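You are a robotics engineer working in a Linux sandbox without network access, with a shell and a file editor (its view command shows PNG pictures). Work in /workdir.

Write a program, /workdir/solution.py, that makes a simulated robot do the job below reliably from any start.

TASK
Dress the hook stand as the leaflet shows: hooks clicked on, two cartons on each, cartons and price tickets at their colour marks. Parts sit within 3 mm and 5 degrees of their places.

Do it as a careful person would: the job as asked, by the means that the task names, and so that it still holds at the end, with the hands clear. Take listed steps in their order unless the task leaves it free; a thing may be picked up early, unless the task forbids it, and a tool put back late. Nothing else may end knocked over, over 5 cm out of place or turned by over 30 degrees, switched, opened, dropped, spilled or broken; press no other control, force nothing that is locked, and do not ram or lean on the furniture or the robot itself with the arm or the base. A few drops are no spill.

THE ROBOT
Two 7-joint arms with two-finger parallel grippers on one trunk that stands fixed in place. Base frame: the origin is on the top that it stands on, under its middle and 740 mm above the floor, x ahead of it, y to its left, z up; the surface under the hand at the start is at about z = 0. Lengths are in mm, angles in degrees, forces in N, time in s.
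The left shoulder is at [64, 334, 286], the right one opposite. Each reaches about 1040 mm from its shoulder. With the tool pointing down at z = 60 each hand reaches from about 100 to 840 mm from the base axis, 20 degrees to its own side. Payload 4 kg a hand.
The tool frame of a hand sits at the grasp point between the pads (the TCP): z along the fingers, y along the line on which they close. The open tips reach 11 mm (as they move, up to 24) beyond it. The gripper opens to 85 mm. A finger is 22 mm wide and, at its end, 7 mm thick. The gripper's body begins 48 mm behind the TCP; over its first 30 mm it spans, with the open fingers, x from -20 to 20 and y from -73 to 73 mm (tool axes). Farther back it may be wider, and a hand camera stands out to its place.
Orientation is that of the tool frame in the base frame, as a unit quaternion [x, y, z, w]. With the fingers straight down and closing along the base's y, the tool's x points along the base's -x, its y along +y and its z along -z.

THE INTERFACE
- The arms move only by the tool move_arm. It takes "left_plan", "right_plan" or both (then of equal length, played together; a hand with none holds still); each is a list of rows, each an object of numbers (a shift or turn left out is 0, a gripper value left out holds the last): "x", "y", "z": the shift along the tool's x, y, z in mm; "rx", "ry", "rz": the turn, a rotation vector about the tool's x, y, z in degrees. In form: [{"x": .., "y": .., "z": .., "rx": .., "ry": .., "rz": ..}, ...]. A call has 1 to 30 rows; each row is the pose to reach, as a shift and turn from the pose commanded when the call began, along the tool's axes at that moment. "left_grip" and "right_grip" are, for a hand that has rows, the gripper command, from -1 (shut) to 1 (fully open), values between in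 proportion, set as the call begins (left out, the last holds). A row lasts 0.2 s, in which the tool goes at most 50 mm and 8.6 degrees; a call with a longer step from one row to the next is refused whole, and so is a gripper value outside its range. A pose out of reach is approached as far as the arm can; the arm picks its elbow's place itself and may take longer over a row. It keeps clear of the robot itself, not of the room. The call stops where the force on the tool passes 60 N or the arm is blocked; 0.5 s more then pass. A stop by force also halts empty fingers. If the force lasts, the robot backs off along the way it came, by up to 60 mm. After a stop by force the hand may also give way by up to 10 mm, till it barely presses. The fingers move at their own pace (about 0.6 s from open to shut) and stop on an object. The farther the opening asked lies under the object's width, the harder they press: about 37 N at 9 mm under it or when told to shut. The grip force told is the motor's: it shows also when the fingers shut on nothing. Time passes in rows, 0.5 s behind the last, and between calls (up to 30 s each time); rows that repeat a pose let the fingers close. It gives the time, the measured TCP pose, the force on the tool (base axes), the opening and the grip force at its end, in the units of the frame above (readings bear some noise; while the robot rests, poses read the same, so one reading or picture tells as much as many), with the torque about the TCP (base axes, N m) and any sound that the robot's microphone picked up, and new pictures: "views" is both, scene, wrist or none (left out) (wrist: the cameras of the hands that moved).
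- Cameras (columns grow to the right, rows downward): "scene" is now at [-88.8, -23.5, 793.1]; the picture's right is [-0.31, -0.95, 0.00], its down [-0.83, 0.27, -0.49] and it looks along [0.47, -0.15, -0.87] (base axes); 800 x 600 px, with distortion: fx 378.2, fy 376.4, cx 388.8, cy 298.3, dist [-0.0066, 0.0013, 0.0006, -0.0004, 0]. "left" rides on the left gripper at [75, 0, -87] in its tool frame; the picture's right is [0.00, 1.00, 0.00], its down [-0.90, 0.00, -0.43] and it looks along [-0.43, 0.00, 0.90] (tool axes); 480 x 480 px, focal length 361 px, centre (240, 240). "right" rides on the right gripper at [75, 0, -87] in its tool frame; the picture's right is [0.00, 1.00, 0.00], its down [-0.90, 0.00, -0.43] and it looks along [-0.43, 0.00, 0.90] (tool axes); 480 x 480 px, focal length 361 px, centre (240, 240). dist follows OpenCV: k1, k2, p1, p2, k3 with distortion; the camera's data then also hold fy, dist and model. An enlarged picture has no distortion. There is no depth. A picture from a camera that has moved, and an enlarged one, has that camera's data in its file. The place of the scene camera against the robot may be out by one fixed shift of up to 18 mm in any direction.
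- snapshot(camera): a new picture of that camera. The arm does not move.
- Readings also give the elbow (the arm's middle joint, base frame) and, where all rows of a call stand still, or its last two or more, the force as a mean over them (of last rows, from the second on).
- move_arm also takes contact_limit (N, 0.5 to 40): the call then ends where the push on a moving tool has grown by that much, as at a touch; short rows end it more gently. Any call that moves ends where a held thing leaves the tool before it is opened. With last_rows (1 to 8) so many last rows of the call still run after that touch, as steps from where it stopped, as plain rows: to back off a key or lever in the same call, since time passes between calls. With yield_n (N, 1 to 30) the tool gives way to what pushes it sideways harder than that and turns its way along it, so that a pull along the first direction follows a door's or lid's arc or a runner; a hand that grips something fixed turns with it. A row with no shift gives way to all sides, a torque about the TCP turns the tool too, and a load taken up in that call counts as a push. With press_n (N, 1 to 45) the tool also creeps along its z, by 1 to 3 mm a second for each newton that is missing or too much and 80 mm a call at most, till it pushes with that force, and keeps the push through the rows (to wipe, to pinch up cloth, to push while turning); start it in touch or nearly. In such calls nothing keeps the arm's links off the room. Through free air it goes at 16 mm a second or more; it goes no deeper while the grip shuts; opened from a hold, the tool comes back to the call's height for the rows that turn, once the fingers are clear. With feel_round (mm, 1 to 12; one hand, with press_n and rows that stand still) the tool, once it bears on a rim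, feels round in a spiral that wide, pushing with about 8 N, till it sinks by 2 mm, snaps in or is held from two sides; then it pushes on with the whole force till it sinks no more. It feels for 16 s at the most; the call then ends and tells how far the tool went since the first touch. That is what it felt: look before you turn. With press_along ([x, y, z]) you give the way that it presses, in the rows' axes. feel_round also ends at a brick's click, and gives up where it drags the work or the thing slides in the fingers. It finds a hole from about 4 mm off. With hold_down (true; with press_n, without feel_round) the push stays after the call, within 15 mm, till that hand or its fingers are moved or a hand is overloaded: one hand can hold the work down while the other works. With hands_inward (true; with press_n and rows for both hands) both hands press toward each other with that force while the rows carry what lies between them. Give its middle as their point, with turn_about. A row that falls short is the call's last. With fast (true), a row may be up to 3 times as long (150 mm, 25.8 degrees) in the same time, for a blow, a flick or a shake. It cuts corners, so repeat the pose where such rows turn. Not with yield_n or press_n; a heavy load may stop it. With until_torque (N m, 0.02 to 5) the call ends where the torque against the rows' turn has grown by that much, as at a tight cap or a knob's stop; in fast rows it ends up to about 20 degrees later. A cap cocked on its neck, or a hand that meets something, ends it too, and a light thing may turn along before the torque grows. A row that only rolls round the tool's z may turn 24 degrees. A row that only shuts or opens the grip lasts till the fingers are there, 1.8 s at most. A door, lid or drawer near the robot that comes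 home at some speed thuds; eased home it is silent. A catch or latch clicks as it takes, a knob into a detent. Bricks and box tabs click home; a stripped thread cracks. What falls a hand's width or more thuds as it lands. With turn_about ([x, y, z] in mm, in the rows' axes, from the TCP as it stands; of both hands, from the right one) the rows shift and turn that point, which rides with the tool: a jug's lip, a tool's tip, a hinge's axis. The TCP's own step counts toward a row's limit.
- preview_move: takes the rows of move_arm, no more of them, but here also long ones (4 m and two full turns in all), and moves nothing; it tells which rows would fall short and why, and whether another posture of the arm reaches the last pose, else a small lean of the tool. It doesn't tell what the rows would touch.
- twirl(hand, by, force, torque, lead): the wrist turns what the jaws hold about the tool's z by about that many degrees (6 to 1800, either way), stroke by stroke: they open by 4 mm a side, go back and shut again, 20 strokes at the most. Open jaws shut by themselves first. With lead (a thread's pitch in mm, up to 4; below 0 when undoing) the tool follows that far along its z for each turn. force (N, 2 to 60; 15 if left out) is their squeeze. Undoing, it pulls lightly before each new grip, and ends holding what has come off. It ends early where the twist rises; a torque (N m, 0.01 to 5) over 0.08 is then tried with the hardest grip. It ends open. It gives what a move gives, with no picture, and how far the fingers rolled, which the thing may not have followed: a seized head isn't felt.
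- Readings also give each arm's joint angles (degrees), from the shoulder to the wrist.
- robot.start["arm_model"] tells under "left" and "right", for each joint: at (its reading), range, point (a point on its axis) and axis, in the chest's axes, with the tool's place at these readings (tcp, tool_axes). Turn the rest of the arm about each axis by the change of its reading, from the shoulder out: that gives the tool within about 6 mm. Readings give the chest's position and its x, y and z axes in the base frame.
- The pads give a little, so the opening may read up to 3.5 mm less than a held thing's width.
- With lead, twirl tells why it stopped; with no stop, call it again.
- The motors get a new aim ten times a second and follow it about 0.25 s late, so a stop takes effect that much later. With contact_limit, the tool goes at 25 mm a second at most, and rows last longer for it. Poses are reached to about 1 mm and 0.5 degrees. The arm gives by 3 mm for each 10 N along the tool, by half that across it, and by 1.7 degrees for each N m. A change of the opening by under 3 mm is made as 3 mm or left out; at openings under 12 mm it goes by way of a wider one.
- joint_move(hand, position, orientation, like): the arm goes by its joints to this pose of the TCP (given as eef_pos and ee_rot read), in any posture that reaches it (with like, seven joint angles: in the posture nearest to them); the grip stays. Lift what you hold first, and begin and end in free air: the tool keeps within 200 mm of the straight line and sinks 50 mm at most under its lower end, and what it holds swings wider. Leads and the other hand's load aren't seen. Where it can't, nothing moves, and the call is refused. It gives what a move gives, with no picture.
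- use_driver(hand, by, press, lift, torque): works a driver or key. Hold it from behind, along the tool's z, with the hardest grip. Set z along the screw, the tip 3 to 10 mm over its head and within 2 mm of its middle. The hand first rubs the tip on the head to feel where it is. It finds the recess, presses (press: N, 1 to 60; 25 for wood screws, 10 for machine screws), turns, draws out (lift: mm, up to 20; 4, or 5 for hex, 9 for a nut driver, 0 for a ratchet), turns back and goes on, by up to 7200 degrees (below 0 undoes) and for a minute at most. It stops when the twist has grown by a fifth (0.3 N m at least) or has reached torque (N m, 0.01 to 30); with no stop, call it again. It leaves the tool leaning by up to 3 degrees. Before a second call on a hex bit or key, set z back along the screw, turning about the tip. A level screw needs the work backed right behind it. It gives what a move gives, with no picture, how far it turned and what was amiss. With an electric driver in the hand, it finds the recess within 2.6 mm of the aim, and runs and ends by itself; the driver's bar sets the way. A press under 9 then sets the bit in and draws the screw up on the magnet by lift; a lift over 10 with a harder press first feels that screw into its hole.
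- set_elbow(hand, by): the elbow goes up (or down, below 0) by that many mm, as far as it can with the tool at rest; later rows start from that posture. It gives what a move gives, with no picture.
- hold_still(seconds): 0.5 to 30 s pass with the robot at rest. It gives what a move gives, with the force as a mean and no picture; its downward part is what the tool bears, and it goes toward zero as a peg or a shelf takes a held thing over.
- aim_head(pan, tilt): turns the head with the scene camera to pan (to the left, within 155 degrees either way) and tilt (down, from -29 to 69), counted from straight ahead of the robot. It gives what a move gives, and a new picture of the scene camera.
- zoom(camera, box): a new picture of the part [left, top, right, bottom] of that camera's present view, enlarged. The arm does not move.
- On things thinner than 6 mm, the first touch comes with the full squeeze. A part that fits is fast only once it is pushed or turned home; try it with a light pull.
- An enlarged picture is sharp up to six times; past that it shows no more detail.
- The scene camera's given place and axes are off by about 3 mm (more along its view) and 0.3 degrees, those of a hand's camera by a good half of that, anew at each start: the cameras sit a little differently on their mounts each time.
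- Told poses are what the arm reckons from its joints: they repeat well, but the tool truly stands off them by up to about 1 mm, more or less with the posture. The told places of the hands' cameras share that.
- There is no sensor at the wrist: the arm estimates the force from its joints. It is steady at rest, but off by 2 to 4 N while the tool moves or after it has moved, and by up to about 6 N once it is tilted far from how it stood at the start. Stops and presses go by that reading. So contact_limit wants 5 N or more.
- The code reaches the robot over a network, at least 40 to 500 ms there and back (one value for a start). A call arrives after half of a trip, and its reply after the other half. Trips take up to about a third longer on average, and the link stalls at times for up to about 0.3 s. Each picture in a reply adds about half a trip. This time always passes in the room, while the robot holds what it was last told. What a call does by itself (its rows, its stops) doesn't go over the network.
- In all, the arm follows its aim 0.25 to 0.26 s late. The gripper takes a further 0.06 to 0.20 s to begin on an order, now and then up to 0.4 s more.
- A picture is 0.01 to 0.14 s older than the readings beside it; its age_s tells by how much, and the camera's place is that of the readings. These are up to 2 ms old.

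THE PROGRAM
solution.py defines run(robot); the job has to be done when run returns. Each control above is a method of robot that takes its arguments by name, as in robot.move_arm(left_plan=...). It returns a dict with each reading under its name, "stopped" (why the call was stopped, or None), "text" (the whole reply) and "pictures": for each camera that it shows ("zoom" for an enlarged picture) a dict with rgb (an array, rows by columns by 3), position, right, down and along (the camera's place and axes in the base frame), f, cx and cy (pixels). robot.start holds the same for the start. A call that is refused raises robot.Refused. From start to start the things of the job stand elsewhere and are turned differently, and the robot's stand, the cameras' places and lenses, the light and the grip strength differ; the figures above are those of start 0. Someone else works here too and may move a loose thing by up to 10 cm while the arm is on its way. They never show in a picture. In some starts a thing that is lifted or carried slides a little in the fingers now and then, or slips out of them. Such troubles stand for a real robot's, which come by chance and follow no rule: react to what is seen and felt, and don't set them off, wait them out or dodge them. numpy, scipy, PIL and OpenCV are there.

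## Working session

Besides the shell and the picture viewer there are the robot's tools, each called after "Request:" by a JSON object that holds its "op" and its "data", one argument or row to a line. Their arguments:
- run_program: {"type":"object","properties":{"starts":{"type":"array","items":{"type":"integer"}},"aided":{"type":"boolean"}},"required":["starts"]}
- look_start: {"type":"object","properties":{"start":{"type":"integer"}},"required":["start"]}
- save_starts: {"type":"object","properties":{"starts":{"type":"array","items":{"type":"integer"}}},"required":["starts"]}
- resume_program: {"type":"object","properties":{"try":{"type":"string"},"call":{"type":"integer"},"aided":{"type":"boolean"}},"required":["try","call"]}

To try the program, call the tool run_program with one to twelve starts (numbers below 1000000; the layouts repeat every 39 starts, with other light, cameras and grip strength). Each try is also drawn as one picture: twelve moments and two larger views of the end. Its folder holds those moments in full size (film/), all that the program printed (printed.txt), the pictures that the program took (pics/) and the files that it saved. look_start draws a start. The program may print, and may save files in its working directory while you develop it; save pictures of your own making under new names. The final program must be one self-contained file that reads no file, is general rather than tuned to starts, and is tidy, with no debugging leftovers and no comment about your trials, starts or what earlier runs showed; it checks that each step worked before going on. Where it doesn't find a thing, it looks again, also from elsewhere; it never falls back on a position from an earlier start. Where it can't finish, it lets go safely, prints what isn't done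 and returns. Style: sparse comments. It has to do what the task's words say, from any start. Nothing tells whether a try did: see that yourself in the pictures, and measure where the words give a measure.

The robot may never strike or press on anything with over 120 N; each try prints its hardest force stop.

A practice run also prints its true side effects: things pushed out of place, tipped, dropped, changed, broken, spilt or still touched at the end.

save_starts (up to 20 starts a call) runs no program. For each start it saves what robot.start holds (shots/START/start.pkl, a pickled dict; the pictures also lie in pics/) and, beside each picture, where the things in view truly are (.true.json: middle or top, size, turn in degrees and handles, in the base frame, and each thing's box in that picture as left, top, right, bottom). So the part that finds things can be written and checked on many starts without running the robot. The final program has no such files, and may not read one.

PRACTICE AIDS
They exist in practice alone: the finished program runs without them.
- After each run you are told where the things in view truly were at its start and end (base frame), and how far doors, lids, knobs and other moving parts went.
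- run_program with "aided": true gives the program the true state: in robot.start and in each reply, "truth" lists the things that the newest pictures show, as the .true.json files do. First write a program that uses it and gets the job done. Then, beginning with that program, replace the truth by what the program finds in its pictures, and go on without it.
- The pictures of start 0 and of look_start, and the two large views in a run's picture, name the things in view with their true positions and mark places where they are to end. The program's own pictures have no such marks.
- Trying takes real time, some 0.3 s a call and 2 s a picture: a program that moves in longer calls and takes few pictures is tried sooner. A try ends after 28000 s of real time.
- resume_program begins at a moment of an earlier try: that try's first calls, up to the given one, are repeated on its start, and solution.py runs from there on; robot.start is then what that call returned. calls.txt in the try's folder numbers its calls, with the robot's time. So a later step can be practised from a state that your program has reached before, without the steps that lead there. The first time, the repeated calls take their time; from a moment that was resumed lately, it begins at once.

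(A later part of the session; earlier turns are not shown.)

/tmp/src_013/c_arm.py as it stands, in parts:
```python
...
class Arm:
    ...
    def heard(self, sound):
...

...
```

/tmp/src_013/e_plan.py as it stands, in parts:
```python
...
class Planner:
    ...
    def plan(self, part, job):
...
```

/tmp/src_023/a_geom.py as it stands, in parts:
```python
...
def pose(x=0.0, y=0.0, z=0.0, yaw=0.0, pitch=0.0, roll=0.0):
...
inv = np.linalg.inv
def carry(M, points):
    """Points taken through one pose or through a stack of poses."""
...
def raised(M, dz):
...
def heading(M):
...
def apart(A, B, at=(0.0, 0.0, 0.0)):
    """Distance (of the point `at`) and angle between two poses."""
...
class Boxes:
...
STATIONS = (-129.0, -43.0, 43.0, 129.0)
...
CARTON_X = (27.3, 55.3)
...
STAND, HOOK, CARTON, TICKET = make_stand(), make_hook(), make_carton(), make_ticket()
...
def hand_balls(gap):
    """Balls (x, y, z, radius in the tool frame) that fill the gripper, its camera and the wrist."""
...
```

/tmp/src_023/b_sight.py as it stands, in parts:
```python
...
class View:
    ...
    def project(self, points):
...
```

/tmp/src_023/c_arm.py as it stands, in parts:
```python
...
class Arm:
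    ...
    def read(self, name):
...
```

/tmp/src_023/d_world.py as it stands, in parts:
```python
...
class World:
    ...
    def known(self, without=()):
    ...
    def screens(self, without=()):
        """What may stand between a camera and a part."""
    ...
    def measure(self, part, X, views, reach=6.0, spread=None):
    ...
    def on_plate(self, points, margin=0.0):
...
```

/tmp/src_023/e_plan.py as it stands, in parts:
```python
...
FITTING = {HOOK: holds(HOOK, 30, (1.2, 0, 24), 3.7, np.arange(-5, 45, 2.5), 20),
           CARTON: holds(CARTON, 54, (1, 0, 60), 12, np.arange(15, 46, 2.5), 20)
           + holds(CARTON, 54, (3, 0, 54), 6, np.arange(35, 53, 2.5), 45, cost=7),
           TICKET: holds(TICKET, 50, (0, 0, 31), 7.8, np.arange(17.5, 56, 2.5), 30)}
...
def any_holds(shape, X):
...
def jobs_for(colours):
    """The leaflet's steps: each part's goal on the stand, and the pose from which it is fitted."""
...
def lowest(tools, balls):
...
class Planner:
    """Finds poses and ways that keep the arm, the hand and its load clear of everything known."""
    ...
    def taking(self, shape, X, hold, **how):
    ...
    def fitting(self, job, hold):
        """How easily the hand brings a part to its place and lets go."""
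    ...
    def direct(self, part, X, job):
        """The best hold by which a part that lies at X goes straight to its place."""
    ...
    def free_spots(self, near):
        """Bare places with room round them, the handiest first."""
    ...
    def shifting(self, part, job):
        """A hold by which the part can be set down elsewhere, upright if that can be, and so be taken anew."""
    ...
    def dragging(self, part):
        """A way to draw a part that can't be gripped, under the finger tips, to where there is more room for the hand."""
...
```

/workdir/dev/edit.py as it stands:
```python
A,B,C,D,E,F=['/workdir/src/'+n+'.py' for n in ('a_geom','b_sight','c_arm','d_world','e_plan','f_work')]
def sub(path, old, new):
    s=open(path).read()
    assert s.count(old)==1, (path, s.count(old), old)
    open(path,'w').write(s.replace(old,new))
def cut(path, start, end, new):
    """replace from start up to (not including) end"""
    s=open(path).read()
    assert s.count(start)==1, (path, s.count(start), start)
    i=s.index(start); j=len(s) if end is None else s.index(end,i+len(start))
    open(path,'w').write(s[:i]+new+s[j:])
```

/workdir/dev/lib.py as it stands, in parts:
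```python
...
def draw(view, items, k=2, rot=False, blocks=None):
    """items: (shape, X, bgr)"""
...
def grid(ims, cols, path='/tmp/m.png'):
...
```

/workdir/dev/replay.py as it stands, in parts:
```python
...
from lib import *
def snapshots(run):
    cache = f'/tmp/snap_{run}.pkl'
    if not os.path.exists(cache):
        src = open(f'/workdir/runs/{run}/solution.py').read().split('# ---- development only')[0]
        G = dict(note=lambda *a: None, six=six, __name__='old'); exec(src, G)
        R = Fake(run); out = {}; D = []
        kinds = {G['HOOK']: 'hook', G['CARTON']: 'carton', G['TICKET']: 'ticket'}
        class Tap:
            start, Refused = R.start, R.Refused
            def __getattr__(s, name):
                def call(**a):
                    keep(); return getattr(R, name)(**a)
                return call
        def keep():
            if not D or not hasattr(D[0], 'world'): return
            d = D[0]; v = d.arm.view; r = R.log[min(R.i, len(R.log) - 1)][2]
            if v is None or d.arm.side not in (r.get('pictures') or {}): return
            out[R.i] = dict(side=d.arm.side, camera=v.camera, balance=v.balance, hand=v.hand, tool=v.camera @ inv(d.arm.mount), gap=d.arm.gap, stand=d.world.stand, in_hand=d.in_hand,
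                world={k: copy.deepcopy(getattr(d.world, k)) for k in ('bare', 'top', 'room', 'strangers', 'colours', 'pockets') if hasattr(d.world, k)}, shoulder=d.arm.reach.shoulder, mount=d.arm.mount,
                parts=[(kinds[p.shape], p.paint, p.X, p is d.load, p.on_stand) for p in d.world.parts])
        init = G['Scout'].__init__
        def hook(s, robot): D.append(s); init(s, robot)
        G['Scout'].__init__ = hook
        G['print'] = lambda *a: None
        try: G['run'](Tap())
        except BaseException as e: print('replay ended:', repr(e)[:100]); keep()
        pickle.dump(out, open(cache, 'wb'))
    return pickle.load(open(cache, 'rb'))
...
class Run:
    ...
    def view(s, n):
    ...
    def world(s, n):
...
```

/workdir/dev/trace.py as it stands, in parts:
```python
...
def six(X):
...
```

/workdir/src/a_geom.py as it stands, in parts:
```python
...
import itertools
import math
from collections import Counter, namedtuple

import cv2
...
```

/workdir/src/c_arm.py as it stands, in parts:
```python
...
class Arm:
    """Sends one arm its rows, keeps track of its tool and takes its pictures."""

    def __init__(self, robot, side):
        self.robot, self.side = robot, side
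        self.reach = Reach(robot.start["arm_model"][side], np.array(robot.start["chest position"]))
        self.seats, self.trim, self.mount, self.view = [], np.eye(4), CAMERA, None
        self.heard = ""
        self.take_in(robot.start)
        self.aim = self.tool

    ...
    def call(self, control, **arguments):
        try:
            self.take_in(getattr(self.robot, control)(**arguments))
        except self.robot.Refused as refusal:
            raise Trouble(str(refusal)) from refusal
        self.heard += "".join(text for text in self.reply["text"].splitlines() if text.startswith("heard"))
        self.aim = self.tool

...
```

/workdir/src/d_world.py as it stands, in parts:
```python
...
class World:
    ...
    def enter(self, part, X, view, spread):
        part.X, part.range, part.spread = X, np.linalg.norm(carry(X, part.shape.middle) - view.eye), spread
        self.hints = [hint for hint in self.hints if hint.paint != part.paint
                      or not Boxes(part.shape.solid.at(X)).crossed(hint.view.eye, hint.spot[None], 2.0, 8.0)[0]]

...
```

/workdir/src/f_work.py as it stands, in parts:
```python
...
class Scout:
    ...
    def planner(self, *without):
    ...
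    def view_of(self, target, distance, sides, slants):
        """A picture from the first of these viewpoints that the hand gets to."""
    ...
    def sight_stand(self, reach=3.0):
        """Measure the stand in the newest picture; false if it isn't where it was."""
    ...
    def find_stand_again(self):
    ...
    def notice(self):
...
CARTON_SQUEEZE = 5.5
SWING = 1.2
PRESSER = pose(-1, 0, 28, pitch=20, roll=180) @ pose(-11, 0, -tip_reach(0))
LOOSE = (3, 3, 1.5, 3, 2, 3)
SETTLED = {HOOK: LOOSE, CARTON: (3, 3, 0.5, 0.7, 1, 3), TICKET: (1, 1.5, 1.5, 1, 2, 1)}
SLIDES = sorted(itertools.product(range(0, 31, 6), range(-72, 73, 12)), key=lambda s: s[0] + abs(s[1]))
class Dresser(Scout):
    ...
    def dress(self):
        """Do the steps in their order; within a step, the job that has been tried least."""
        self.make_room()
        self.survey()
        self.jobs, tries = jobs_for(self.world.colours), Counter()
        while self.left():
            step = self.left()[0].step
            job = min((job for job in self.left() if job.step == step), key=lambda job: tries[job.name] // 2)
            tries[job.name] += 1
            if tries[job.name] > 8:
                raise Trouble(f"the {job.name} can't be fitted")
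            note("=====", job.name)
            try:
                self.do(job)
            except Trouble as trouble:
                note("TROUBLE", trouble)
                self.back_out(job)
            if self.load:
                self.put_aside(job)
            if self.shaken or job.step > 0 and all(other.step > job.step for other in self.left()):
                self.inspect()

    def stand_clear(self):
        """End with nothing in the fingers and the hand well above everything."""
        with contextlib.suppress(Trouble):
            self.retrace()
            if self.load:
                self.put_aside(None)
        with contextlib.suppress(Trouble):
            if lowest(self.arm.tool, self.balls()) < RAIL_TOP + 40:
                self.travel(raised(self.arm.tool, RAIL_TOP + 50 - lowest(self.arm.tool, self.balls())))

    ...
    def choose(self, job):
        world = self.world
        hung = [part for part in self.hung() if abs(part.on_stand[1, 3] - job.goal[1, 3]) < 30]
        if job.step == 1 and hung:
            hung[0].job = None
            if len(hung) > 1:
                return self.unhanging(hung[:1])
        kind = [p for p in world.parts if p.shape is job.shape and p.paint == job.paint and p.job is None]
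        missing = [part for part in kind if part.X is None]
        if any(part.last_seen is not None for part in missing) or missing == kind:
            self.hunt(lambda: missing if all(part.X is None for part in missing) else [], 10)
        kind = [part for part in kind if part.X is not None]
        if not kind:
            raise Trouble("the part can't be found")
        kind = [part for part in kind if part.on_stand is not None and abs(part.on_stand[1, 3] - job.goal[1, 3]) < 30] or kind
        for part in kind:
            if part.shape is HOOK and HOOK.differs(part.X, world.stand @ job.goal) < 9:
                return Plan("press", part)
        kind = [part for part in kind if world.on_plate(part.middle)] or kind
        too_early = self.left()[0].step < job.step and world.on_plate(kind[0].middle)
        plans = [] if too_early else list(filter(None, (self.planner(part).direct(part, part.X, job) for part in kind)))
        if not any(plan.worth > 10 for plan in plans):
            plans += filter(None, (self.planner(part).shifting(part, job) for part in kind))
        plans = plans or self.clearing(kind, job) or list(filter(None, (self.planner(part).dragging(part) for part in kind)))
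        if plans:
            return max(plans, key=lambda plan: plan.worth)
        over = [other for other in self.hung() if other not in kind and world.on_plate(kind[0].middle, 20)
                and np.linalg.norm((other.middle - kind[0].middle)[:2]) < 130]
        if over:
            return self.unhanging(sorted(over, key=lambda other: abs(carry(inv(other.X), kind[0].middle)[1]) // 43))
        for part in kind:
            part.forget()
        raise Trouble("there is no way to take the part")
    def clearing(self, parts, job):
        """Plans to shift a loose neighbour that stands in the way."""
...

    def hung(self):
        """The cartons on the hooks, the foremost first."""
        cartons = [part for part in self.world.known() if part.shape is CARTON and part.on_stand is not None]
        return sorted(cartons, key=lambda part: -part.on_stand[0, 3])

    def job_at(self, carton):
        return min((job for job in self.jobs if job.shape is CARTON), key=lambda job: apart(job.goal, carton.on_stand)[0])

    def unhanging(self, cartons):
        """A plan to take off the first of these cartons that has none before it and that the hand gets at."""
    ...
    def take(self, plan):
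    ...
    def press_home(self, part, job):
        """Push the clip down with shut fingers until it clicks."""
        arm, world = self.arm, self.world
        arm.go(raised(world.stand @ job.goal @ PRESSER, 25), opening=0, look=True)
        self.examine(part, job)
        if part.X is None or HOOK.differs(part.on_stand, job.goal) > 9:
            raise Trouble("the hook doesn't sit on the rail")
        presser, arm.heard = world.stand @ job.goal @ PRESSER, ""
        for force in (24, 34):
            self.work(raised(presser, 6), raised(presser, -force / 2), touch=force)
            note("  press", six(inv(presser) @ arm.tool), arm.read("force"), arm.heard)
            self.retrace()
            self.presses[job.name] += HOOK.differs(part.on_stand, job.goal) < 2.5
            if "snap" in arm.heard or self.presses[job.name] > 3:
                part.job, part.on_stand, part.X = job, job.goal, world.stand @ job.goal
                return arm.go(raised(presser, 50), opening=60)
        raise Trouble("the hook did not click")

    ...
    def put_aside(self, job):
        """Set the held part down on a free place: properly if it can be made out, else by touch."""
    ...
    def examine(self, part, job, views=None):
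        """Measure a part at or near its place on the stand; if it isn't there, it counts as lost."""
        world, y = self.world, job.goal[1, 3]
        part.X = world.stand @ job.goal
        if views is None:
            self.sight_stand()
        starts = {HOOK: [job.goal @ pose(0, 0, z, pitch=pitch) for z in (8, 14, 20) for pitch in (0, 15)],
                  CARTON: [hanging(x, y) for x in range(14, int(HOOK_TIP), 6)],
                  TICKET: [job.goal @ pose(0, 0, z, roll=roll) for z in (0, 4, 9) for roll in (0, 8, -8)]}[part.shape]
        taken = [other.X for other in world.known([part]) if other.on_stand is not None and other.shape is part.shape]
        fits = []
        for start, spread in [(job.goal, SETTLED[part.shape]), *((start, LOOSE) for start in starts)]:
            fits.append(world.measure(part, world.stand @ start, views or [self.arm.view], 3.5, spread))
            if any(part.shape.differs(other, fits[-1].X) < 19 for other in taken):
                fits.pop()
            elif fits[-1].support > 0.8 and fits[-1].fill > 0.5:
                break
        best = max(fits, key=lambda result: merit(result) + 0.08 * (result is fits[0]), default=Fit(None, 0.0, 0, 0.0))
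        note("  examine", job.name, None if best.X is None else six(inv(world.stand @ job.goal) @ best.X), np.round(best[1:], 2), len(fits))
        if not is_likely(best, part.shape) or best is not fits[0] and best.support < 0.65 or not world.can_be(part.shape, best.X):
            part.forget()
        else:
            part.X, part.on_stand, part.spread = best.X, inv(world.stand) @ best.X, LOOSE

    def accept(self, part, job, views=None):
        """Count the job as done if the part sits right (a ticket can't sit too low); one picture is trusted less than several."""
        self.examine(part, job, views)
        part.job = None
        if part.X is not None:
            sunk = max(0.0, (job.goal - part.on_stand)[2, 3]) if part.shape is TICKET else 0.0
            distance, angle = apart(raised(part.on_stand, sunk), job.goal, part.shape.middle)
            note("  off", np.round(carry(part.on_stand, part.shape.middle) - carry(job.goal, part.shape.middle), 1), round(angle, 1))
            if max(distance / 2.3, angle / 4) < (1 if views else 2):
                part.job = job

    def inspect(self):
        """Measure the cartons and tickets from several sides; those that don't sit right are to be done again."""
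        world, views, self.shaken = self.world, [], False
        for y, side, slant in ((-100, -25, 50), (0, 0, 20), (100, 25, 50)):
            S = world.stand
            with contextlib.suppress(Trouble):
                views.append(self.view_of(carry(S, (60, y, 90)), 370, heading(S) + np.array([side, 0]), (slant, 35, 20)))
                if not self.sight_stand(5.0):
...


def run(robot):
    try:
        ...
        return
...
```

View /workdir/runs/023_start19/film.png

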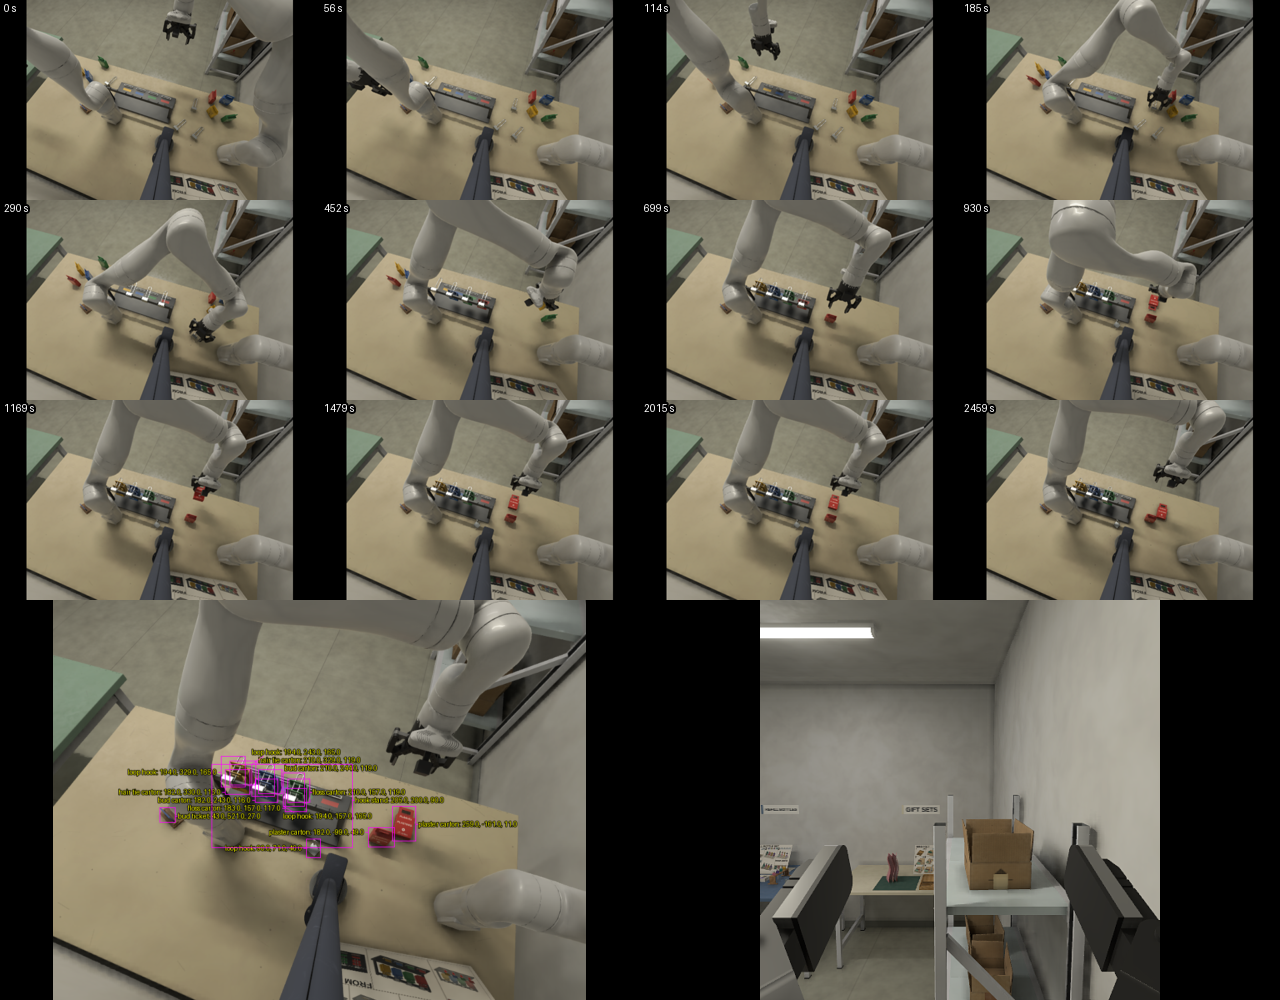

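```bash
cd /workdir; sed -n '123,138p;202,217p;262,345p' runs/023_start19/trace.txt | cut -c1-190
```

```text
[146  316.0] ===== back red carton
[146  316.0] plan fit red [356.7, -197.2, -0.2, 99.3, 0.1, -0.1] 24.0 [0.0, 20.0, 180.0] (76, 2) None
[150  322.7] travel 1 [353.3, -193.9, 131.4, 99.2, 20.1, -179.9] [2.7 0.2] [  55.   38.   -3.   91.  -12.   34. -147.]
[150  322.7]   part [356.6, -197.8, -1.0, 98.9, -0.1, 0.1] [  1.   135.     0.91] 1.4
[152  328.8]   gap 53.7 13.5 [0.7 0.3]
[154  332.1]   load False [-0.6, -0.7, -0.9, 0.0, -0.3, -0.0] [  0.97 120.     0.94] 1
[156  336.8] travel 1 [259.0, 69.9, 269.7, 0.3, 20.2, -179.5] [1.8 0.5] [ 24.  18. -22.  98.  -8.  80. -44.]
[156  336.8]   load True [0.3, -0.1, 0.0, -0.0, -0.1, -0.1] [  0.98 121.     0.93] 1
[156  336.8] stand [154.6, 199.8, 0.1, -0.1, -0.0, 0.0] [  0.96 472.     1.  ] 0 42.0
[157  339.2] stand [153.9, 199.8, 0.2, -0.1, -0.0, 0.0] [  0.94 304.     1.  ] 0 28.0
[157  339.2]   line up [-0.3, -0.6, -0.1, -0.2, 0.0, -0.3] 0.8
[158  343.7] stand [154.3, 199.7, 0.2, -0.2, -0.0, -0.0] [  0.83 128.     0.97] 0 13.0
[158  343.7]   line up [-0.0, 0.0, -0.2, 0.3, 0.2, 0.2] 0.5
[161  349.5] stand [154.2, 199.8, 0.4, -0.1, -0.0, -0.0] [  0.8  252.     0.95] 0 14.0
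[161  349.5]   examine back red carton [1.9, 0.4, -0.2, 0.4, -0.8, 0.1] [  0.96 134.     0.7 ] 1
[161  349.5]   off [ 1.2  0.4 -0.2] 0.9
[225  487.5] ===== front red carton
[225  487.5] plan fit red [180.9, 671.5, 0.3, -4.4, -0.0, 0.4] 24.0 [0.0, 20.0, 180.0] (76, 2) None
[228  493.6] travel 1 [183.8, 670.1, 131.2, -4.0, 20.2, -179.7] [1.3 0.4] [-36.  29.  26. 112.   8.  50.  60.]
[228  493.6]   part [179.9, 670.4, -0.9, -4.3, -0.0, 0.0] [  1.   135.     0.91] 2.1
[230  498.9]   gap 53.2 13.0 [0.7 0.3]
[232  502.2]   load False [-0.4, -0.6, -0.0, 0.0, 0.4, 0.1] [  0.98 121.     0.95] 1
[238  511.2] travel 1 [260.1, 71.2, 266.6, 0.0, 19.5, 179.9] [1.5 0.2] [ 26.  17. -18.  99.  -8.  79. -42.]
[238  511.2]   load True [0.1, 0.0, 0.0, -0.0, -0.1, 0.0] [  0.95 111.     0.94] 1
[238  511.2] stand [154.6, 200.0, 0.1, -0.1, -0.0, -0.0] [  0.94 464.     1.  ] 0 42.0
[239  514.4] stand [154.2, 199.9, 0.1, -0.1, -0.0, 0.0] [  0.96 282.     1.  ] 0 28.0
[239  514.4]   line up [0.6, 0.9, 0.2, 0.2, -0.2, 0.0] 1.1
[240  517.8] stand [154.0, 199.7, 0.2, -0.2, -0.0, -0.0] [  0.98 147.     1.  ] 0 28.0
[240  517.8]   line up [-0.5, 0.2, 0.3, -0.3, 0.2, -0.1] 0.8
[243  523.6] stand [154.1, 199.9, 0.2, -0.1, 0.0, 0.0] [  0.93 315.     0.97] 0 31.0
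[243  523.6]   examine front red carton [0.6, -0.3, -0.1, -0.1, -0.9, 0.1] [ 0.98 95.    0.86] 1
[243  523.6]   off [-0.1 -0.4 -0.1] 0.9
[290  620.5]   line up [0.7, -0.0, 0.3, -0.0, -0.2, -0.1] 0.8
[293  626.3] stand [153.8, 199.5, 0.1, -0.1, -0.0, 0.0] [  0.93 310.     0.99] 0 31.0
[293  626.3]   examine front yellow carton [0.2, -0.3, -0.2, 0.4, -0.7, 0.0] [ 0.97 95.    0.89] 1
[293  626.3]   off [-0.4 -0.3 -0.2] 0.9
[295  630.1] travel 1 [374.8, 22.9, 279.8, -25.0, 24.3, -179.9] [1.1 0.1] [ 28.  39. -24.  63.   5. 102. -25.]
[295  630.1] stand [154.1, 200.3, -0.1, -0.1, -0.0, 0.0] [  0.97 854.     0.99] 0 56.0
[297  633.1] travel 1 [275.3, 201.2, 344.0, -0.3, -5.4, -180.0] [1.5 0.1] [ 13. -12. -16. 110.  -1.  77. -28.]
[297  633.1] stand [154.6, 199.8, -0.0, -0.1, -0.0, 0.0] [  0.96 811.     0.97] 0 56.0
[301  638.0] travel 1 [377.2, 375.7, 280.1, 24.8, 24.6, 179.6] [0.6 0.3] [-9. 21.  6. 90. -6. 93. -9.]
[301  638.0] stand [154.4, 199.6, -0.1, -0.1, -0.0, -0.0] [  0.95 857.     0.97] 0 56.0
[301  638.0]   examine back red carton [4.6, 0.8, 0.7, 0.2, -2.0, 0.0] [  0.87 127.     0.96] 1
[301  638.0]   off [3.  0.8 0.7] 2.0
[301  638.0]   examine front green carton [0.3, -0.2, 0.2, 0.4, -0.5, -0.0] [  0.9  192.     0.83] 1
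[301  638.0]   off [-0.2 -0.2  0.2] 0.6
[301  638.0]   examine back blue carton [1.6, -0.3, 0.3, -0.5, -1.3, -0.1] [  0.8  197.     0.95] 9
[301  638.0]   off [ 0.5 -0.3  0.3] 1.4
[301  638.0]   examine back yellow carton [1.7, 0.7, 0.2, -0.5, -1.5, 0.0] [  0.9  127.     0.89] 1
[301  638.0]   off [0.5 0.7 0.2] 1.6
[301  638.0]   examine front red carton [0.6, -0.1, 0.3, -0.5, -0.5, -0.0] [  0.95 191.     0.89] 1
[301  638.0]   off [ 0.2 -0.1  0.3] 0.7
[301  638.0]   examine back green carton [2.7, 0.1, 0.3, -0.2, -1.9, 0.1] [  0.8  218.     0.98] 3
[301  638.0]   off [1.2 0.  0.3] 1.9
[301  638.0]   examine front blue carton [0.1, 0.6, 0.1, 0.2, -0.6, 0.1] [  0.85 182.     0.88] 1
[301  638.0]   off [-0.4  0.6  0.1] 0.6
[301  638.0]   examine front yellow carton [0.5, -0.2, 0.1, 0.9, -0.7, 0.0] [  0.95 186.     0.93] 1
[301  638.0]   off [-0.1 -0.2  0.1] 1.1
[301  638.0] ===== back red carton
[301  638.0] plan unhang red [210.0, 70.4, 70.4, -0.6, -0.5, -0.0] 21.2 [0.0, 25.0, 180.0] (76, 2) None
[303  644.0] travel 1 [214.2, 70.0, 186.4, -0.3, 24.7, -179.6] [1.7 0.4] [ 30.  22. -17. 110. -12.  66. -40.]
[303  644.0]   part [209.8, 70.4, 69.8, -0.4, -1.0, 0.1] [ 0.92 97.    0.87] 1.4
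[305  649.3]   gap 53.2 13.4 [0.3 0.4]
[306  650.6]   load False [-1.1, -1.2, 1.2, -0.0, 0.6, -0.6] [  0.77 104.     0.88] 1
[310  659.4] travel 1 [185.5, -100.3, 199.0, 0.3, 24.6, -179.5] [1.1 0.3] [ 48.  35. -18.  87. -12.  72. -60.]
[310  659.4]   load True [0.0, -0.1, 0.0, -0.0, 0.0, -0.0] [  0.93 121.     0.89] 1
[315  668.4] plan shift red [186.0, 71.4, 68.4, 0.1, -2.0, 0.0] -15.5 [0.0, 68.0, 180.0] (76, 2) [31.0, -214.4, 11.0, -130.1, -90.0, 0.0]
[318  703.0] travel 1 [201.8, 71.7, 175.3, 0.3, 66.3, -179.9] [1.  0.4] [ 21.  51. -16.  96. -22.  92. -26.]
[318  703.0]   part [182.7, 71.1, 67.9, 0.5, -0.6, -0.1] [  0.95 124.     0.91] 3.6
[321  709.8]   gap 53.2 13.5 [1.1 0.3]
[322  711.6]   ! stopped in row 1 (left hand): the force on the tool changed by as much as was asked; the commanded pose now lies on the row's line, as far along as th ['heard: pop']
[323  712.9] TROUBLE the part is stuck
[325  716.3] ===== back red carton
[325  716.3] plan shift red [182.7, 71.1, 67.9, 0.5, -0.6, -0.1] -20.0 [0.0, 64.0, 180.0] (76, 2) [31.0, -214.4, 11.0, -130.1, -90.0, 0.0]
[327  748.1] travel 1 [199.5, 70.8, 175.8, 1.1, 63.7, -179.7] [0.9 0.4] [ 22.  49. -16.  97. -23.  90. -27.]
[327  748.1]   part [181.3, 70.4, 68.7, 0.9, -0.4, -0.2] [  0.96 120.     0.91] 1.9
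[328  751.8]   ! stopped in row 3 (left hand): the force on the tool changed by as much as was asked; the commanded pose now lies on the row's line, as far along as th []
[328  751.8] TROUBLE the hand met something
[330  755.6] ===== back red carton
[332  760.9] travel 1 [171.1, 54.3, 339.6, -109.7, -15.1, 179.9] [1.5 0.5] [ 16. -10. -31. 110. -19.  72.  67.]
[332  760.9] sweep [180.  80.  20.] 15
[334  763.7] travel 1 [185.7, 85.7, 240.7, -120.0, -15.7, -179.8] [0.8 0.2] [ 17.  -3. -27. 125. -20.  56.  88.]
[334  763.7] study red [188.  86.  54.] 7373
[336  768.5] travel 1 [275.4, -65.9, 189.0, -59.7, 34.9, -179.7] [1.4 0.5] [ 58.  52.  -8.  57.   4. 106.  -5.]
[336  768.5] study red [182.  77. 102.] 5210
[338  773.3] travel 1 [334.8, 165.6, 235.4, 29.5, 34.8, 179.4] [2.5 0.6] [ 18.  25.  12. 100. -25.  86. -27.]
[338  773.3] study red [177.  76. 103.] 7014
[338  773.3]   try 372 0.83 [168.2, 87.7, 65.0, 9.5, 6.9, 13.4] [182.5, 71.3, 68.4, 1.6, -1.1, 0.1] [  0.88 305.     0.89]
[338  773.3]   try 372 0.79 [175.9, 84.2, 67.5, -165.2, 0.4, -10.2] [182.5, 71.3, 68.4, -178.5, 1.1, -0.1] [  0.88 305.     0.89]
[338  773.3]   try 372 0.78 [183.7, 79.8, 66.9, -178.5, 1.6, -6.4] [182.6, 71.3, 68.4, -178.4, 1.1, -0.1] [  0.88 305.     0.89]
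[338  773.3]   try 372 0.73 [163.2, 101.8, 57.4, -179.3, -11.7, -22.5] [169.1, 91.4, 60.8, -177.7, -10.7, -17.7] [  0.29 310.     0.74]
[338  773.3]   try 372 0.73 [158.4, 59.0, 151.0, -43.2, 3.0, -160.3] [160.1, 56.2, 152.0, -30.1, -5.1, -159.0] [  0.22 305.     0.6 ]
[338  773.3]   made out 372 red [182.5, 71.3, 68.4, 1.6, -1.1, 0.1]
[338  773.3] plan shift red [182.5, 71.3, 68.4, 1.6, -1.1, 0.1] -21.2 [0.0, 68.0, 180.0] (70, 2) [255.0, -99.9, 11.0, 179.9, -90.0, 0.0]
[340  806.4] travel 1 [198.5, 71.4, 176.4, 2.1, 67.0, -179.5] [1.  0.1] [ 30.  49.  -1.  97. -29.  96. -18.]
[340  806.4]   part [181.5, 71.1, 68.6, 1.1, -0.5, 0.2] [  0.94 107.     0.91] 1.3
[342  811.8]   gap 53.2 12.9 [0.3 0.2]
[344  814.8]   load False [-0.4, -0.9, 0.3, 0.1, 0.3, -0.1] [  0.88 112.     0.92] 1
[344  814.8] TROUBLE there is no clear way
[345  838.5]   !  ['heard: thud']
[345  838.5] aside there is no clear way
[351  890.1] travel 3 [287.8, -99.7, 161.3, -0.4, -22.1, -179.7] [0.5 0.4] [ 90.  30.  22. 102.  15.  44. -82.]
[351  890.1]   load True [-0.1, 0.1, -0.0, -0.0, -0.0, 0.0] [ 0.99 88.    0.91] 1
[356  898.9] ===== back red carton
[356  898.9] plan shift red [345.0, -100.1, 11.0, -0.1, -90.0, 0.0] -8.0 [0.0, 88.0, 180.0] (76, 2) [255.0, -99.9, 11.0, 179.9, -90.0, 0.0]
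[358  931.2] travel 1 [294.9, -100.1, 129.9, 0.0, -2.2, -180.0] [0.6 0.2] [ 69.  34.  10.  94.  -4.  51. -58.]
[358  931.2]   part [345.1, -100.2, 10.0, 3.1, -89.6, -2.9] [  0.99 120.     0.88] 1.1
[360  938.8]   gap 53.2 13.8 [0.5 0.3]
[362  942.2]   load False [-1.2, -0.6, 0.2, -0.0, 0.4, 0.1] [ 0.89 84.    0.9 ] 1
[363  942.2]   preview left hand would fall short: row 23, 24 (row 23: joint 6, 7 at its end (1 is at the shoulder); short by 1.0 mm and 7.0 degrees; another posture of the arm reaches the l
[369  955.4] travel 2 [304.6, -100.3, 163.2, 179.6, -2.5, 180.0] [1.  0.2] [ 53.  34.  -9.  87.   3.  60. 118.]
[369  955.4]   load True [0.2, -0.1, 0.0, -0.0, -0.0, -0.1] [  0.95 120.     0.87] 1
[374  964.5] plan shift red [255.0, -99.9, 11.0, 179.9, -90.0, 0.0] -8.0 [0.0, 88.0, 180.0] (76, 2) [255.0, -99.9, 11.0, 179.9, -90.0, 0.0]
[376  996.4] travel 1 [305.1, -99.6, 129.1, -179.9, -2.2, 179.9] [1.1 0.2] [ 53.  37.  -9.  90.   4.  55. 117.]
[376  996.4]   part [255.3, -101.5, 10.4, 169.6, -89.6, 10.5] [  0.98 120.     0.89] 1.8
[378 1003.8]   gap 53.2 13.6 [0.8 0.3]
```

```bash
cd /workdir; sed -n '186,201p' runs/023_start19/trace.txt | cut -c1-150; python3 - <<'EOF'
import re
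s=open('/workdir/dev/replay.py').read()
s=s.replace("def snapshots(run):\n    cache = f'/tmp/snap_{run}.pkl'","def snapshots(run):\n    cache = f'/tmp/snap_{run}.pkl'; stop = int(os.environ.get('UPTO', 10 ** 6))")
s=s.replace("                    keep(); return getattr(R, name)(**a)","                    keep()\n                    if R.i > stop: raise KeyboardInterrupt\n                    return getattr(R, name)(**a)")
s=s.replace("        G['print'] = lambda *a: None\n","        G['print'] = lambda *a: None; G['Dresser'].stand_clear = lambda s: None\n")
open('/workdir/dev/replay.py','w').write(s)
EOF
time UPTO=316 python3 dev/replay.py 023_start19 295 297 301
```

```text
[216  473.5]   examine back yellow carton [0.2, 0.8, -0.2, -0.1, -0.7, 0.1] [  0.93 134.     0.66] 1
[216  473.5]   off [-0.4  0.7 -0.2] 0.8
[218  477.5] travel 1 [375.4, 22.8, 279.2, -25.2, 24.5, 179.9] [1.3 0. ] [ 45.  37.  11.  64. -11. 104. -10.]
[218  477.5] stand [154.4, 199.8, -0.3, -0.1, -0.0, 0.0] [  0.97 892.     0.98] 0 56.0
[220  480.9] travel 1 [275.0, 199.8, 343.9, -0.1, -5.7, 179.9] [0.5 0. ] [ 52. -12.  13. 110.   6.  77. -40.]
[220  480.9] stand [153.9, 200.5, -0.2, -0.0, 0.0, 0.1] [  0.97 823.     0.96] 0 56.0
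[225  487.5] travel 1 [376.2, 375.9, 279.8, 25.0, 24.4, -179.7] [0.4 0.3] [ 10.  23.  33.  92. -12.  94.   0.]
[225  487.5] stand [154.3, 199.7, -0.3, -0.1, -0.0, 0.0] [  0.96 888.     0.98] 0 56.0
[225  487.5]   examine back red carton [1.6, 0.6, -0.1, 0.3, -0.7, -0.1] [  0.91 271.     0.87] 1
[225  487.5]   off [ 1.   0.7 -0.2] 0.7
[225  487.5]   examine back blue carton [0.7, 0.1, 0.1, 0.1, -0.9, -0.0] [  0.87 347.     0.89] 1
[225  487.5]   off [-0.   0.1  0.1] 0.9
[225  487.5]   examine back yellow carton [0.6, 0.9, 0.3, 0.6, -0.6, 0.0] [  0.92 262.     0.91] 1
[225  487.5]   off [0.1 0.8 0.3] 0.9
[225  487.5]   examine back green carton [0.8, 0.3, -0.0, -0.5, -0.8, 0.2] [  0.89 360.     0.85] 1
[225  487.5]   off [ 0.2  0.2 -0. ] 1.0
replay ended: KeyboardInterrupt()<string>:1847: UserWarning: Gimbal lock detected. Setting third angle to zero since it is not possible to uniquely determine all angles.

real	1m39.764s
user	1m39.621s
sys	0m1.146s
```

```bash
cd /workdir; cat > /tmp/ins.py <<'EOF'
import sys,time; sys.path.insert(0,'/workdir/dev')
from replay import *
r=Run('023_start19')
ims=[]
W=r.world(301); S=W.stand
job=[j for j in jobs_for(W.colours) if j.name=='back red carton'][0]
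p=min([p for p in W.known() if p.shape is CARTON],key=lambda p:apart(p.X,S@job.goal)[0])
vs=[r.view(n) for n in (295,297,301)]
blocks=Boxes(W.screens([p]))
for v in vs:
    im=draw(v,[(CARTON,p.X,(255,255,0)),(CARTON,S@job.goal@pose(1.6,.6,0,pitch=-.7),(0,255,0))],4,blocks=blocks)
    u,w=(v.project(p.middle+(0,0,10))[0]*4).astype(int)
    im=np.pad(im,((320,320),(320,320),(0,0)))[max(w,0):w+640,max(u,0):u+640]
    ims.append(im[::-1,::-1].copy())
    f=W.measure(p,S@job.goal,[v],3.5,SETTLED[CARTON]); print(six(inv(S@job.goal)@f.X),f[1:])
grid(ims,3)
EOF
python3 /tmp/ins.py
```

```text
[1.8, 1.4, 0.1, 0.4, -1.0, 0.2] (np.float64(0.8142857142857143), 70, np.float32(1.0))
[2.9, 0.1, -0.1, -0.1, -0.8, -0.5] (np.float64(0.9454545454545454), 55, np.float32(0.94891715))
[1.5, -0.0, -0.0, -0.5, -0.1, -0.0] (np.float64(0.125), 1, np.float32(0.9936606))
```

View /tmp/m.png

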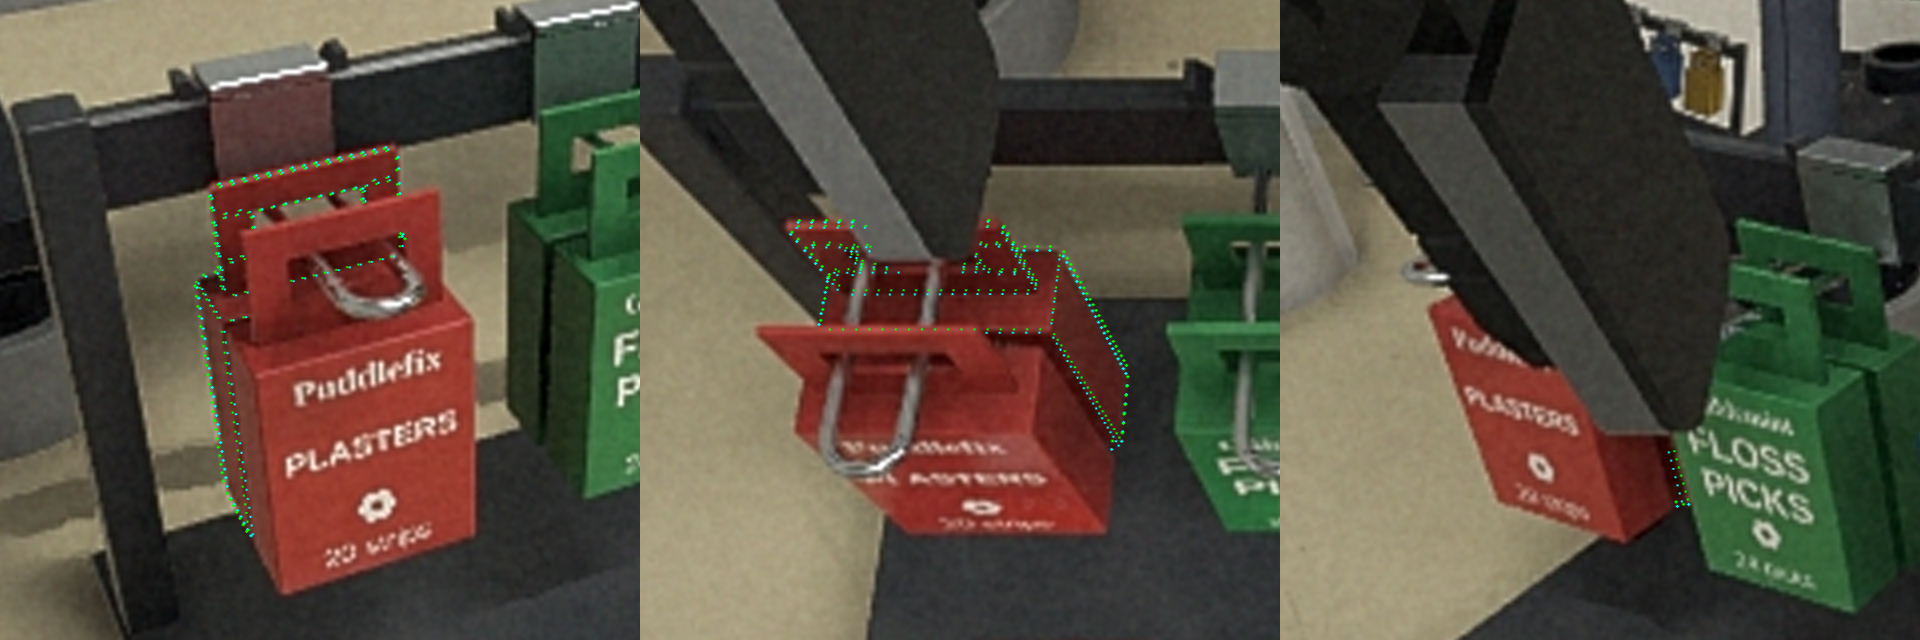

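```bash
cd /workdir; cat > /tmp/sh.py <<'EOF'
import sys,time; sys.path.insert(0,'/workdir/dev')
from replay import *
import warnings; warnings.simplefilter('ignore')
r=Run('023_start19')
W=r.world(315); S=W.stand
job=[j for j in jobs_for(W.colours) if j.name=='back red carton'][0]
p=min([p for p in W.known() if p.shape is CARTON],key=lambda p:apart(p.X,S@job.goal)[0])
p.X=pose(255,-99.9,11,179.9,-90,0); p.on_stand=None
P=Planner(W.reach,W,(p,))
X=p.X; shape=CARTON
t=time.time()
takes=[(P.taking(shape,X,h),h) for h in any_holds(shape,X)]
print(time.time()-t)
takes=sorted((k for k in takes if k[0].ease>1),key=lambda take: 3 * (X @ take[1].tool)[2, 2] - take[0].ease)
spots=P.free_spots(p.middle); print(spots[:,:2].tolist())
rest=shape.rests[0]
for d,h in [k for k in takes if (rest@k[1].tool)[2,2]<-0.6][:10]:
    t=time.time()
    print(round(d.ease,1),six(h.tool),h.width,round(lowest(rest@h.tool,hand_balls(h.width)),1))
    places=[pose(*cell, yaw + heading(S)) @ rest for cell, yaw in itertools.product(spots, (0, 25, -25, 180, 155, -155, 50, -50, 90, -90, 130, -130))]
    room=[Y for Y in places if P.taking(shape, raised(Y, 8), h, extras=(14,)).ease > 5]
    print('   ',len(room),[ (lambda pl: pl and round(pl.worth))(P.direct(p,Y,job)) for Y in room[:4]],round(time.time()-t,1))
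print([round(P.fitting(job,h),1) for h in FITTING[CARTON]])
EOF
python3 /tmp/sh.py
```

```text
0.5792984962463379
[[60.0, -180.0], [60.0, -140.0], [300.0, -60.0], [260.0, -60.0], [180.0, -220.0], [20.0, -180.0], [300.0, 620.0], [300.0, 580.0], [300.0, 540.0], [220.0, 700.0], [300.0, 500.0], [100.0, -100.0], [20.0, -140.0], [140.0, 740.0], [180.0, 740.0], [220.0, 660.0], [100.0, 740.0], [220.0, 740.0], [60.0, 740.0], [260.0, 740.0], [100.0, 700.0], [60.0, 700.0], [300.0, 740.0], [100.0, 660.0], [100.0, 780.0]]
8.0 [15.3, 0.0, 61.9, 0.0, 52.0, 180.0] 54 38.7
    144 [None, None, None, None] 3.0
8.0 [15.3, 0.0, 61.9, -180.0, -52.0, -180.0] 54 42.0
    56 [None, None, None, None] 3.0
8.0 [14.4, 0.0, 63.0, 0.0, 48.0, 180.0] 54 42.5
    154 [None, None, None, None] 3.0
8.0 [14.4, 0.0, 63.0, -180.0, -48.0, -180.0] 54 42.5
    73 [None, None, None, None] 3.0
7.8 [13.5, 0.0, 64.0, 0.0, 44.0, 180.0] 54 43.0
    172 [None, None, None, None] 2.8
7.8 [13.5, 0.0, 64.0, -180.0, -44.0, -180.0] 54 43.0
    93 [None, None, None, None] 2.6
7.0 [12.5, 0.0, 64.9, 0.0, 40.0, 180.0] 54 43.5
    184 [None, None, None, None] 3.4
6.2 [11.4, 0.0, 65.7, 0.0, 36.0, 180.0] 54 44.0
    191 [None, None, None, None] 3.3
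4.7 [12.5, 0.0, 64.9, -180.0, -40.0, -180.0] 54 43.5
    106 [None, None, None, None] 2.9
2.3 [10.3, 0.0, 66.5, 0.0, 32.0, 180.0] 54 44.5
    201 [None, None, None, None] 2.5
[0.6, 0.6, 1.6, 1.6, -1.8, -1.8, -4.9, -4.9, -6.0, -6.0, -5.9, -5.9, -4.0, -4.0, -3.5, -3.5, -3.0, -3.0, -3.0, -3.0, -5.5, -5.5, -6.2, -6.2, -5.4, -5.4, -4.4, -4.4, -4.5, -4.5, -3.5, -3.5, -3.4, -3.4, -2.2, -2.2, -6.9, -6.9, -11.8, -11.8, -14.4, -14.4]
```

```bash
cd /workdir; grep -h "heard" runs/0[12]*/trace.txt | grep -o "\['heard[^]]*\]" | sort | uniq -c; python3 - <<'EOF'
import sys; sys.path.insert(0,'dev')
from edit import *
sub(A,'import math\n','import math\nimport re\n')
sub(C,'self.heard = ""','self.heard = {}')
sub(C,'''        self.heard += "".join(text for text in self.reply["text"].splitlines() if text.startswith("heard"))
''','''        for sounds in re.findall(r"^heard(.*)", self.reply["text"], re.MULTILINE):
            self.heard.update(dict.fromkeys(re.findall(r"\\w+", sounds), self.tool[:3, 3]))
''')
sub(C,'''    """Sends one arm its rows, keeps track of its tool and takes its pictures."""''','''    """Sends one arm its rows, keeps track of its tool and of where it was at each sound, and takes its pictures."""''')
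sub(F,'''        presser, arm.heard = world.stand @ job.goal @ PRESSER, ""
''','''        presser = world.stand @ job.goal @ PRESSER
        arm.heard.pop("snap", None)
''')
sub(F,'''arm.read("force"), arm.heard)''','''arm.read("force"), list(arm.heard))''')
sub(F,'''            if self.load:
                self.put_aside(job)
            if self.shaken or''','''            if self.load:
                self.put_aside(job)
            if "pop" in self.arm.heard:
                self.doubt_hook(self.arm.heard.pop("pop"))
            if self.shaken or''')
sub(F,'''    def stand_clear(self):''','''    def doubt_hook(self, spot):
        """The hook nearest to this spot has come unclicked."""
        hooks = [part for part in self.world.parts if part.shape is HOOK and part.job]
        for hook in sorted(hooks, key=lambda hook: np.linalg.norm(hook.middle - spot))[:1]:
            hook.job, self.shaken = None, bool(self.hung())

    def stand_clear(self):''')
sub(F,'''        hung = [part for part in self.hung() if abs(part.on_stand[1, 3] - job.goal[1, 3]) < 30]
        if job.step == 1 and hung:
            hung[0].job = None
            if len(hung) > 1:
                return self.unhanging(hung[:1])
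''','''        if job.step == 1:
            own = self.hung(job.goal[1, 3])
            beside = [part for part in self.hung(job.goal[1, 3], 130) if part not in own and part.on_stand[0, 3] > np.mean(CARTON_X)]
            for part in own:
                part.job = None
            if own[:-1] + beside:
                return self.unhanging(own[:-1] + beside)
''')
sub(F,'''        if not any(plan.worth > 10 for plan in plans):
            plans += filter(None, (self.planner(part).shifting(part, job) for part in kind))
        plans = plans or self.clearing(kind, job) or list(filter(None, (self.planner(part).dragging(part) for part in kind)))
''','''        loose = [part for part in kind if part not in self.hung()]
        if not any(plan.worth > 10 for plan in plans):
            plans += filter(None, (self.planner(part).shifting(part, job) for part in loose))
        plans = plans or self.clearing(loose, job) or list(filter(None, (self.planner(part).dragging(part) for part in loose)))
''')
cut(F,'''    def hung(self):''','''    def job_at(''','''    def hung(self, y=0.0, within=None):
        """The cartons on the hooks, the foremost first; with y, those on the hook there or within so much of it."""
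        cartons = [part for part in self.world.known() if part.shape is CARTON and part.on_stand is not None]
        return sorted(cartons, key=lambda part: -part.on_stand[0, 3])

''')
EOF
grep -n "hung" src/f_work.py
```

```text
      1 ['heard: crack']
      6 ['heard: pop']
    172 ['heard: snap']
     51 ['heard: thud']
      3 ['heard: thud, thud']
      1 ['heard: thud, thud, thud']
259:            hook.job, self.shaken = None, bool(self.hung())
316:            own = self.hung(job.goal[1, 3])
317:            beside = [part for part in self.hung(job.goal[1, 3], 130) if part not in own and part.on_stand[0, 3] > np.mean(CARTON_X)]
336:        loose = [part for part in kind if part not in self.hung()]
342:        over = [other for other in self.hung() if other not in kind and world.on_plate(kind[0].middle, 20)
360:    def hung(self, y=0.0, within=None):
371:            if part is next(other for other in self.hung() if abs((other.on_stand - part.on_stand)[1, 3]) < 30):
401:            self.shaken |= self.world.on_plate(part.last_seen, 120) and bool(self.hung())
```

```bash
cd /workdir; grep -l crack runs/*/trace.txt; python3 - <<'EOF'
import sys; sys.path.insert(0,'dev')
from edit import *
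cut(F,'''    def hung(self, y''','''    def job_at(''','''    def hung(self, y=0.0, within=math.inf):
        """The cartons that hang about this place along the rail, the foremost first."""
        cartons = [part for part in self.world.known() if part.shape is CARTON and part.on_stand is not None]
        return sorted((part for part in cartons if abs(part.on_stand[1, 3] - y) < within), key=lambda part: -part.on_stand[0, 3])

''')
sub(F,'own = self.hung(job.goal[1, 3])','own = self.hung(job.goal[1, 3], 30)')
sub(F,'''            if part is next(other for other in self.hung() if abs((other.on_stand - part.on_stand)[1, 3]) < 30):''','''            if part is self.hung(part.on_stand[1, 3], 30)[0]:''')
sub(D,'''        self.hints = [hint for hint in self.hints if hint.paint != part.paint
''','''        if part.shape is CARTON and X[2, 2] > 0.9 and X[2, 3] > 50 and self.on_plate(X[:3, 3]):
            part.on_stand = inv(self.stand) @ X
        self.hints = [hint for hint in self.hints if hint.paint != part.paint
''')
sub(F,'CARTON: (3, 3, 0.5, 0.7, 1, 3)','CARTON: (3, 3, 0.4, 0.7, 0.3, 3)')
sub(F,'''SWING = 1.2
''','''SWING = 1.2
SWUNG = pose(*CARTON.middle, pitch=-0.85) @ pose(*-CARTON.middle)
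''')
sub(F,'''        for start, spread in [(job.goal, SETTLED[part.shape]), *((start, LOOSE) for start in starts)]:''',
'''        settled = job.goal @ SWUNG if part.shape is CARTON else job.goal
        for start, spread in [(settled, SETTLED[part.shape]), *((start, LOOSE) for start in starts)]:''')
sub(F,'max(distance / 2.3, angle / 4)','max(distance / 2.6, angle / 4.3)')
cut(F,'''    def inspect(self):''','''def run(robot):''','''    def look_over(self, ys, distance):
        """Three views of the stand from the front, aimed at these places along it."""
        views = []
        for y, side, slant in zip(ys, (-25, 0, 25), (50, 20, 50)):
            S = self.world.stand
            with contextlib.suppress(Trouble):
                views.append(self.view_of(carry(S, (60, y, 90)), distance, heading(S) + np.array([side, 0]), (slant, 35, 20)))
                if not self.sight_stand(5.0):
                    self.find_stand_again()
                    views = [self.arm.view]
                self.notice()
        return views

    def inspect(self):
        """Measure the cartons and tickets; those that don't sit right, also at a closer look, are to be done again."""
        done, self.shaken = [(part, part.job) for part in self.world.parts if part.job and part.shape is not HOOK], False
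        for ys, distance in [((-100, 0, 100), 370), *(((y, y, y), 300) for y in STATIONS)]:
            doubted = [(part, job) for part, job in done if distance > 300 or not part.job and job.goal[1, 3] == ys[0]]
            views = self.look_over(ys, distance) if doubted else []
            for part, job in doubted if views else ():
                self.accept(part, job, views)


''')
EOF
cat > /tmp/ins.py <<'EOF'
import sys,time; sys.path.insert(0,'/workdir/dev')
from replay import *
import warnings; warnings.simplefilter('ignore')
import lib
lib.note=print
r=Run(sys.argv[1]); ns=[int(a) for a in sys.argv[2:]]
W=r.world(ns[-1]); S=W.stand
vs=[r.view(n) for n in ns]
d=Dresser.__new__(Dresser); d.world=W
for job in jobs_for(W.colours):
    if job.shape is CARTON:
        p=min([p for p in W.known() if p.shape is CARTON],key=lambda p:apart(p.X,S@job.goal)[0])
        d.accept(p,job,vs)
EOF
python3 /tmp/ins.py 023_start19 295 297 301
```

```text
runs/013_start2/trace.txt
  examine back red carton [3.7, 0.8, 0.7, -0.1, -1.3, -0.0] [  0.87 127.     0.96] 1
  off [2.7 0.8 0.7] 1.3
  examine back green carton [1.9, 0.1, 0.4, -0.3, -1.2, 0.1] [  0.81 216.     0.98] 1
  off [0.9 0.  0.4] 1.3
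  examine back blue carton [1.2, -0.4, 0.3, -0.4, -1.1, -0.1] [  0.78 198.     0.95] 9
  off [ 0.4 -0.3  0.2] 1.1
  examine back yellow carton [1.3, 0.7, 0.2, -0.6, -1.1, 0.0] [  0.89 128.     0.89] 1
  off [0.4 0.7 0.2] 1.2
  examine front red carton [0.7, -0.1, 0.3, -0.5, -0.7, -0.0] [  0.95 192.     0.89] 1
  off [ 0.2 -0.1  0.3] 0.8
  examine front green carton [0.3, -0.2, 0.2, 0.4, -0.7, 0.0] [  0.9  194.     0.83] 1
  off [-0.2 -0.2  0.2] 0.8
  examine front blue carton [0.2, 0.6, 0.1, 0.2, -0.8, 0.0] [  0.83 181.     0.88] 1
  off [-0.4  0.6  0.1] 0.8
  examine front yellow carton [0.6, -0.2, 0.1, 0.8, -0.8, -0.0] [  0.94 186.     0.93] 1
  off [-0.1 -0.2  0.1] 1.2
```

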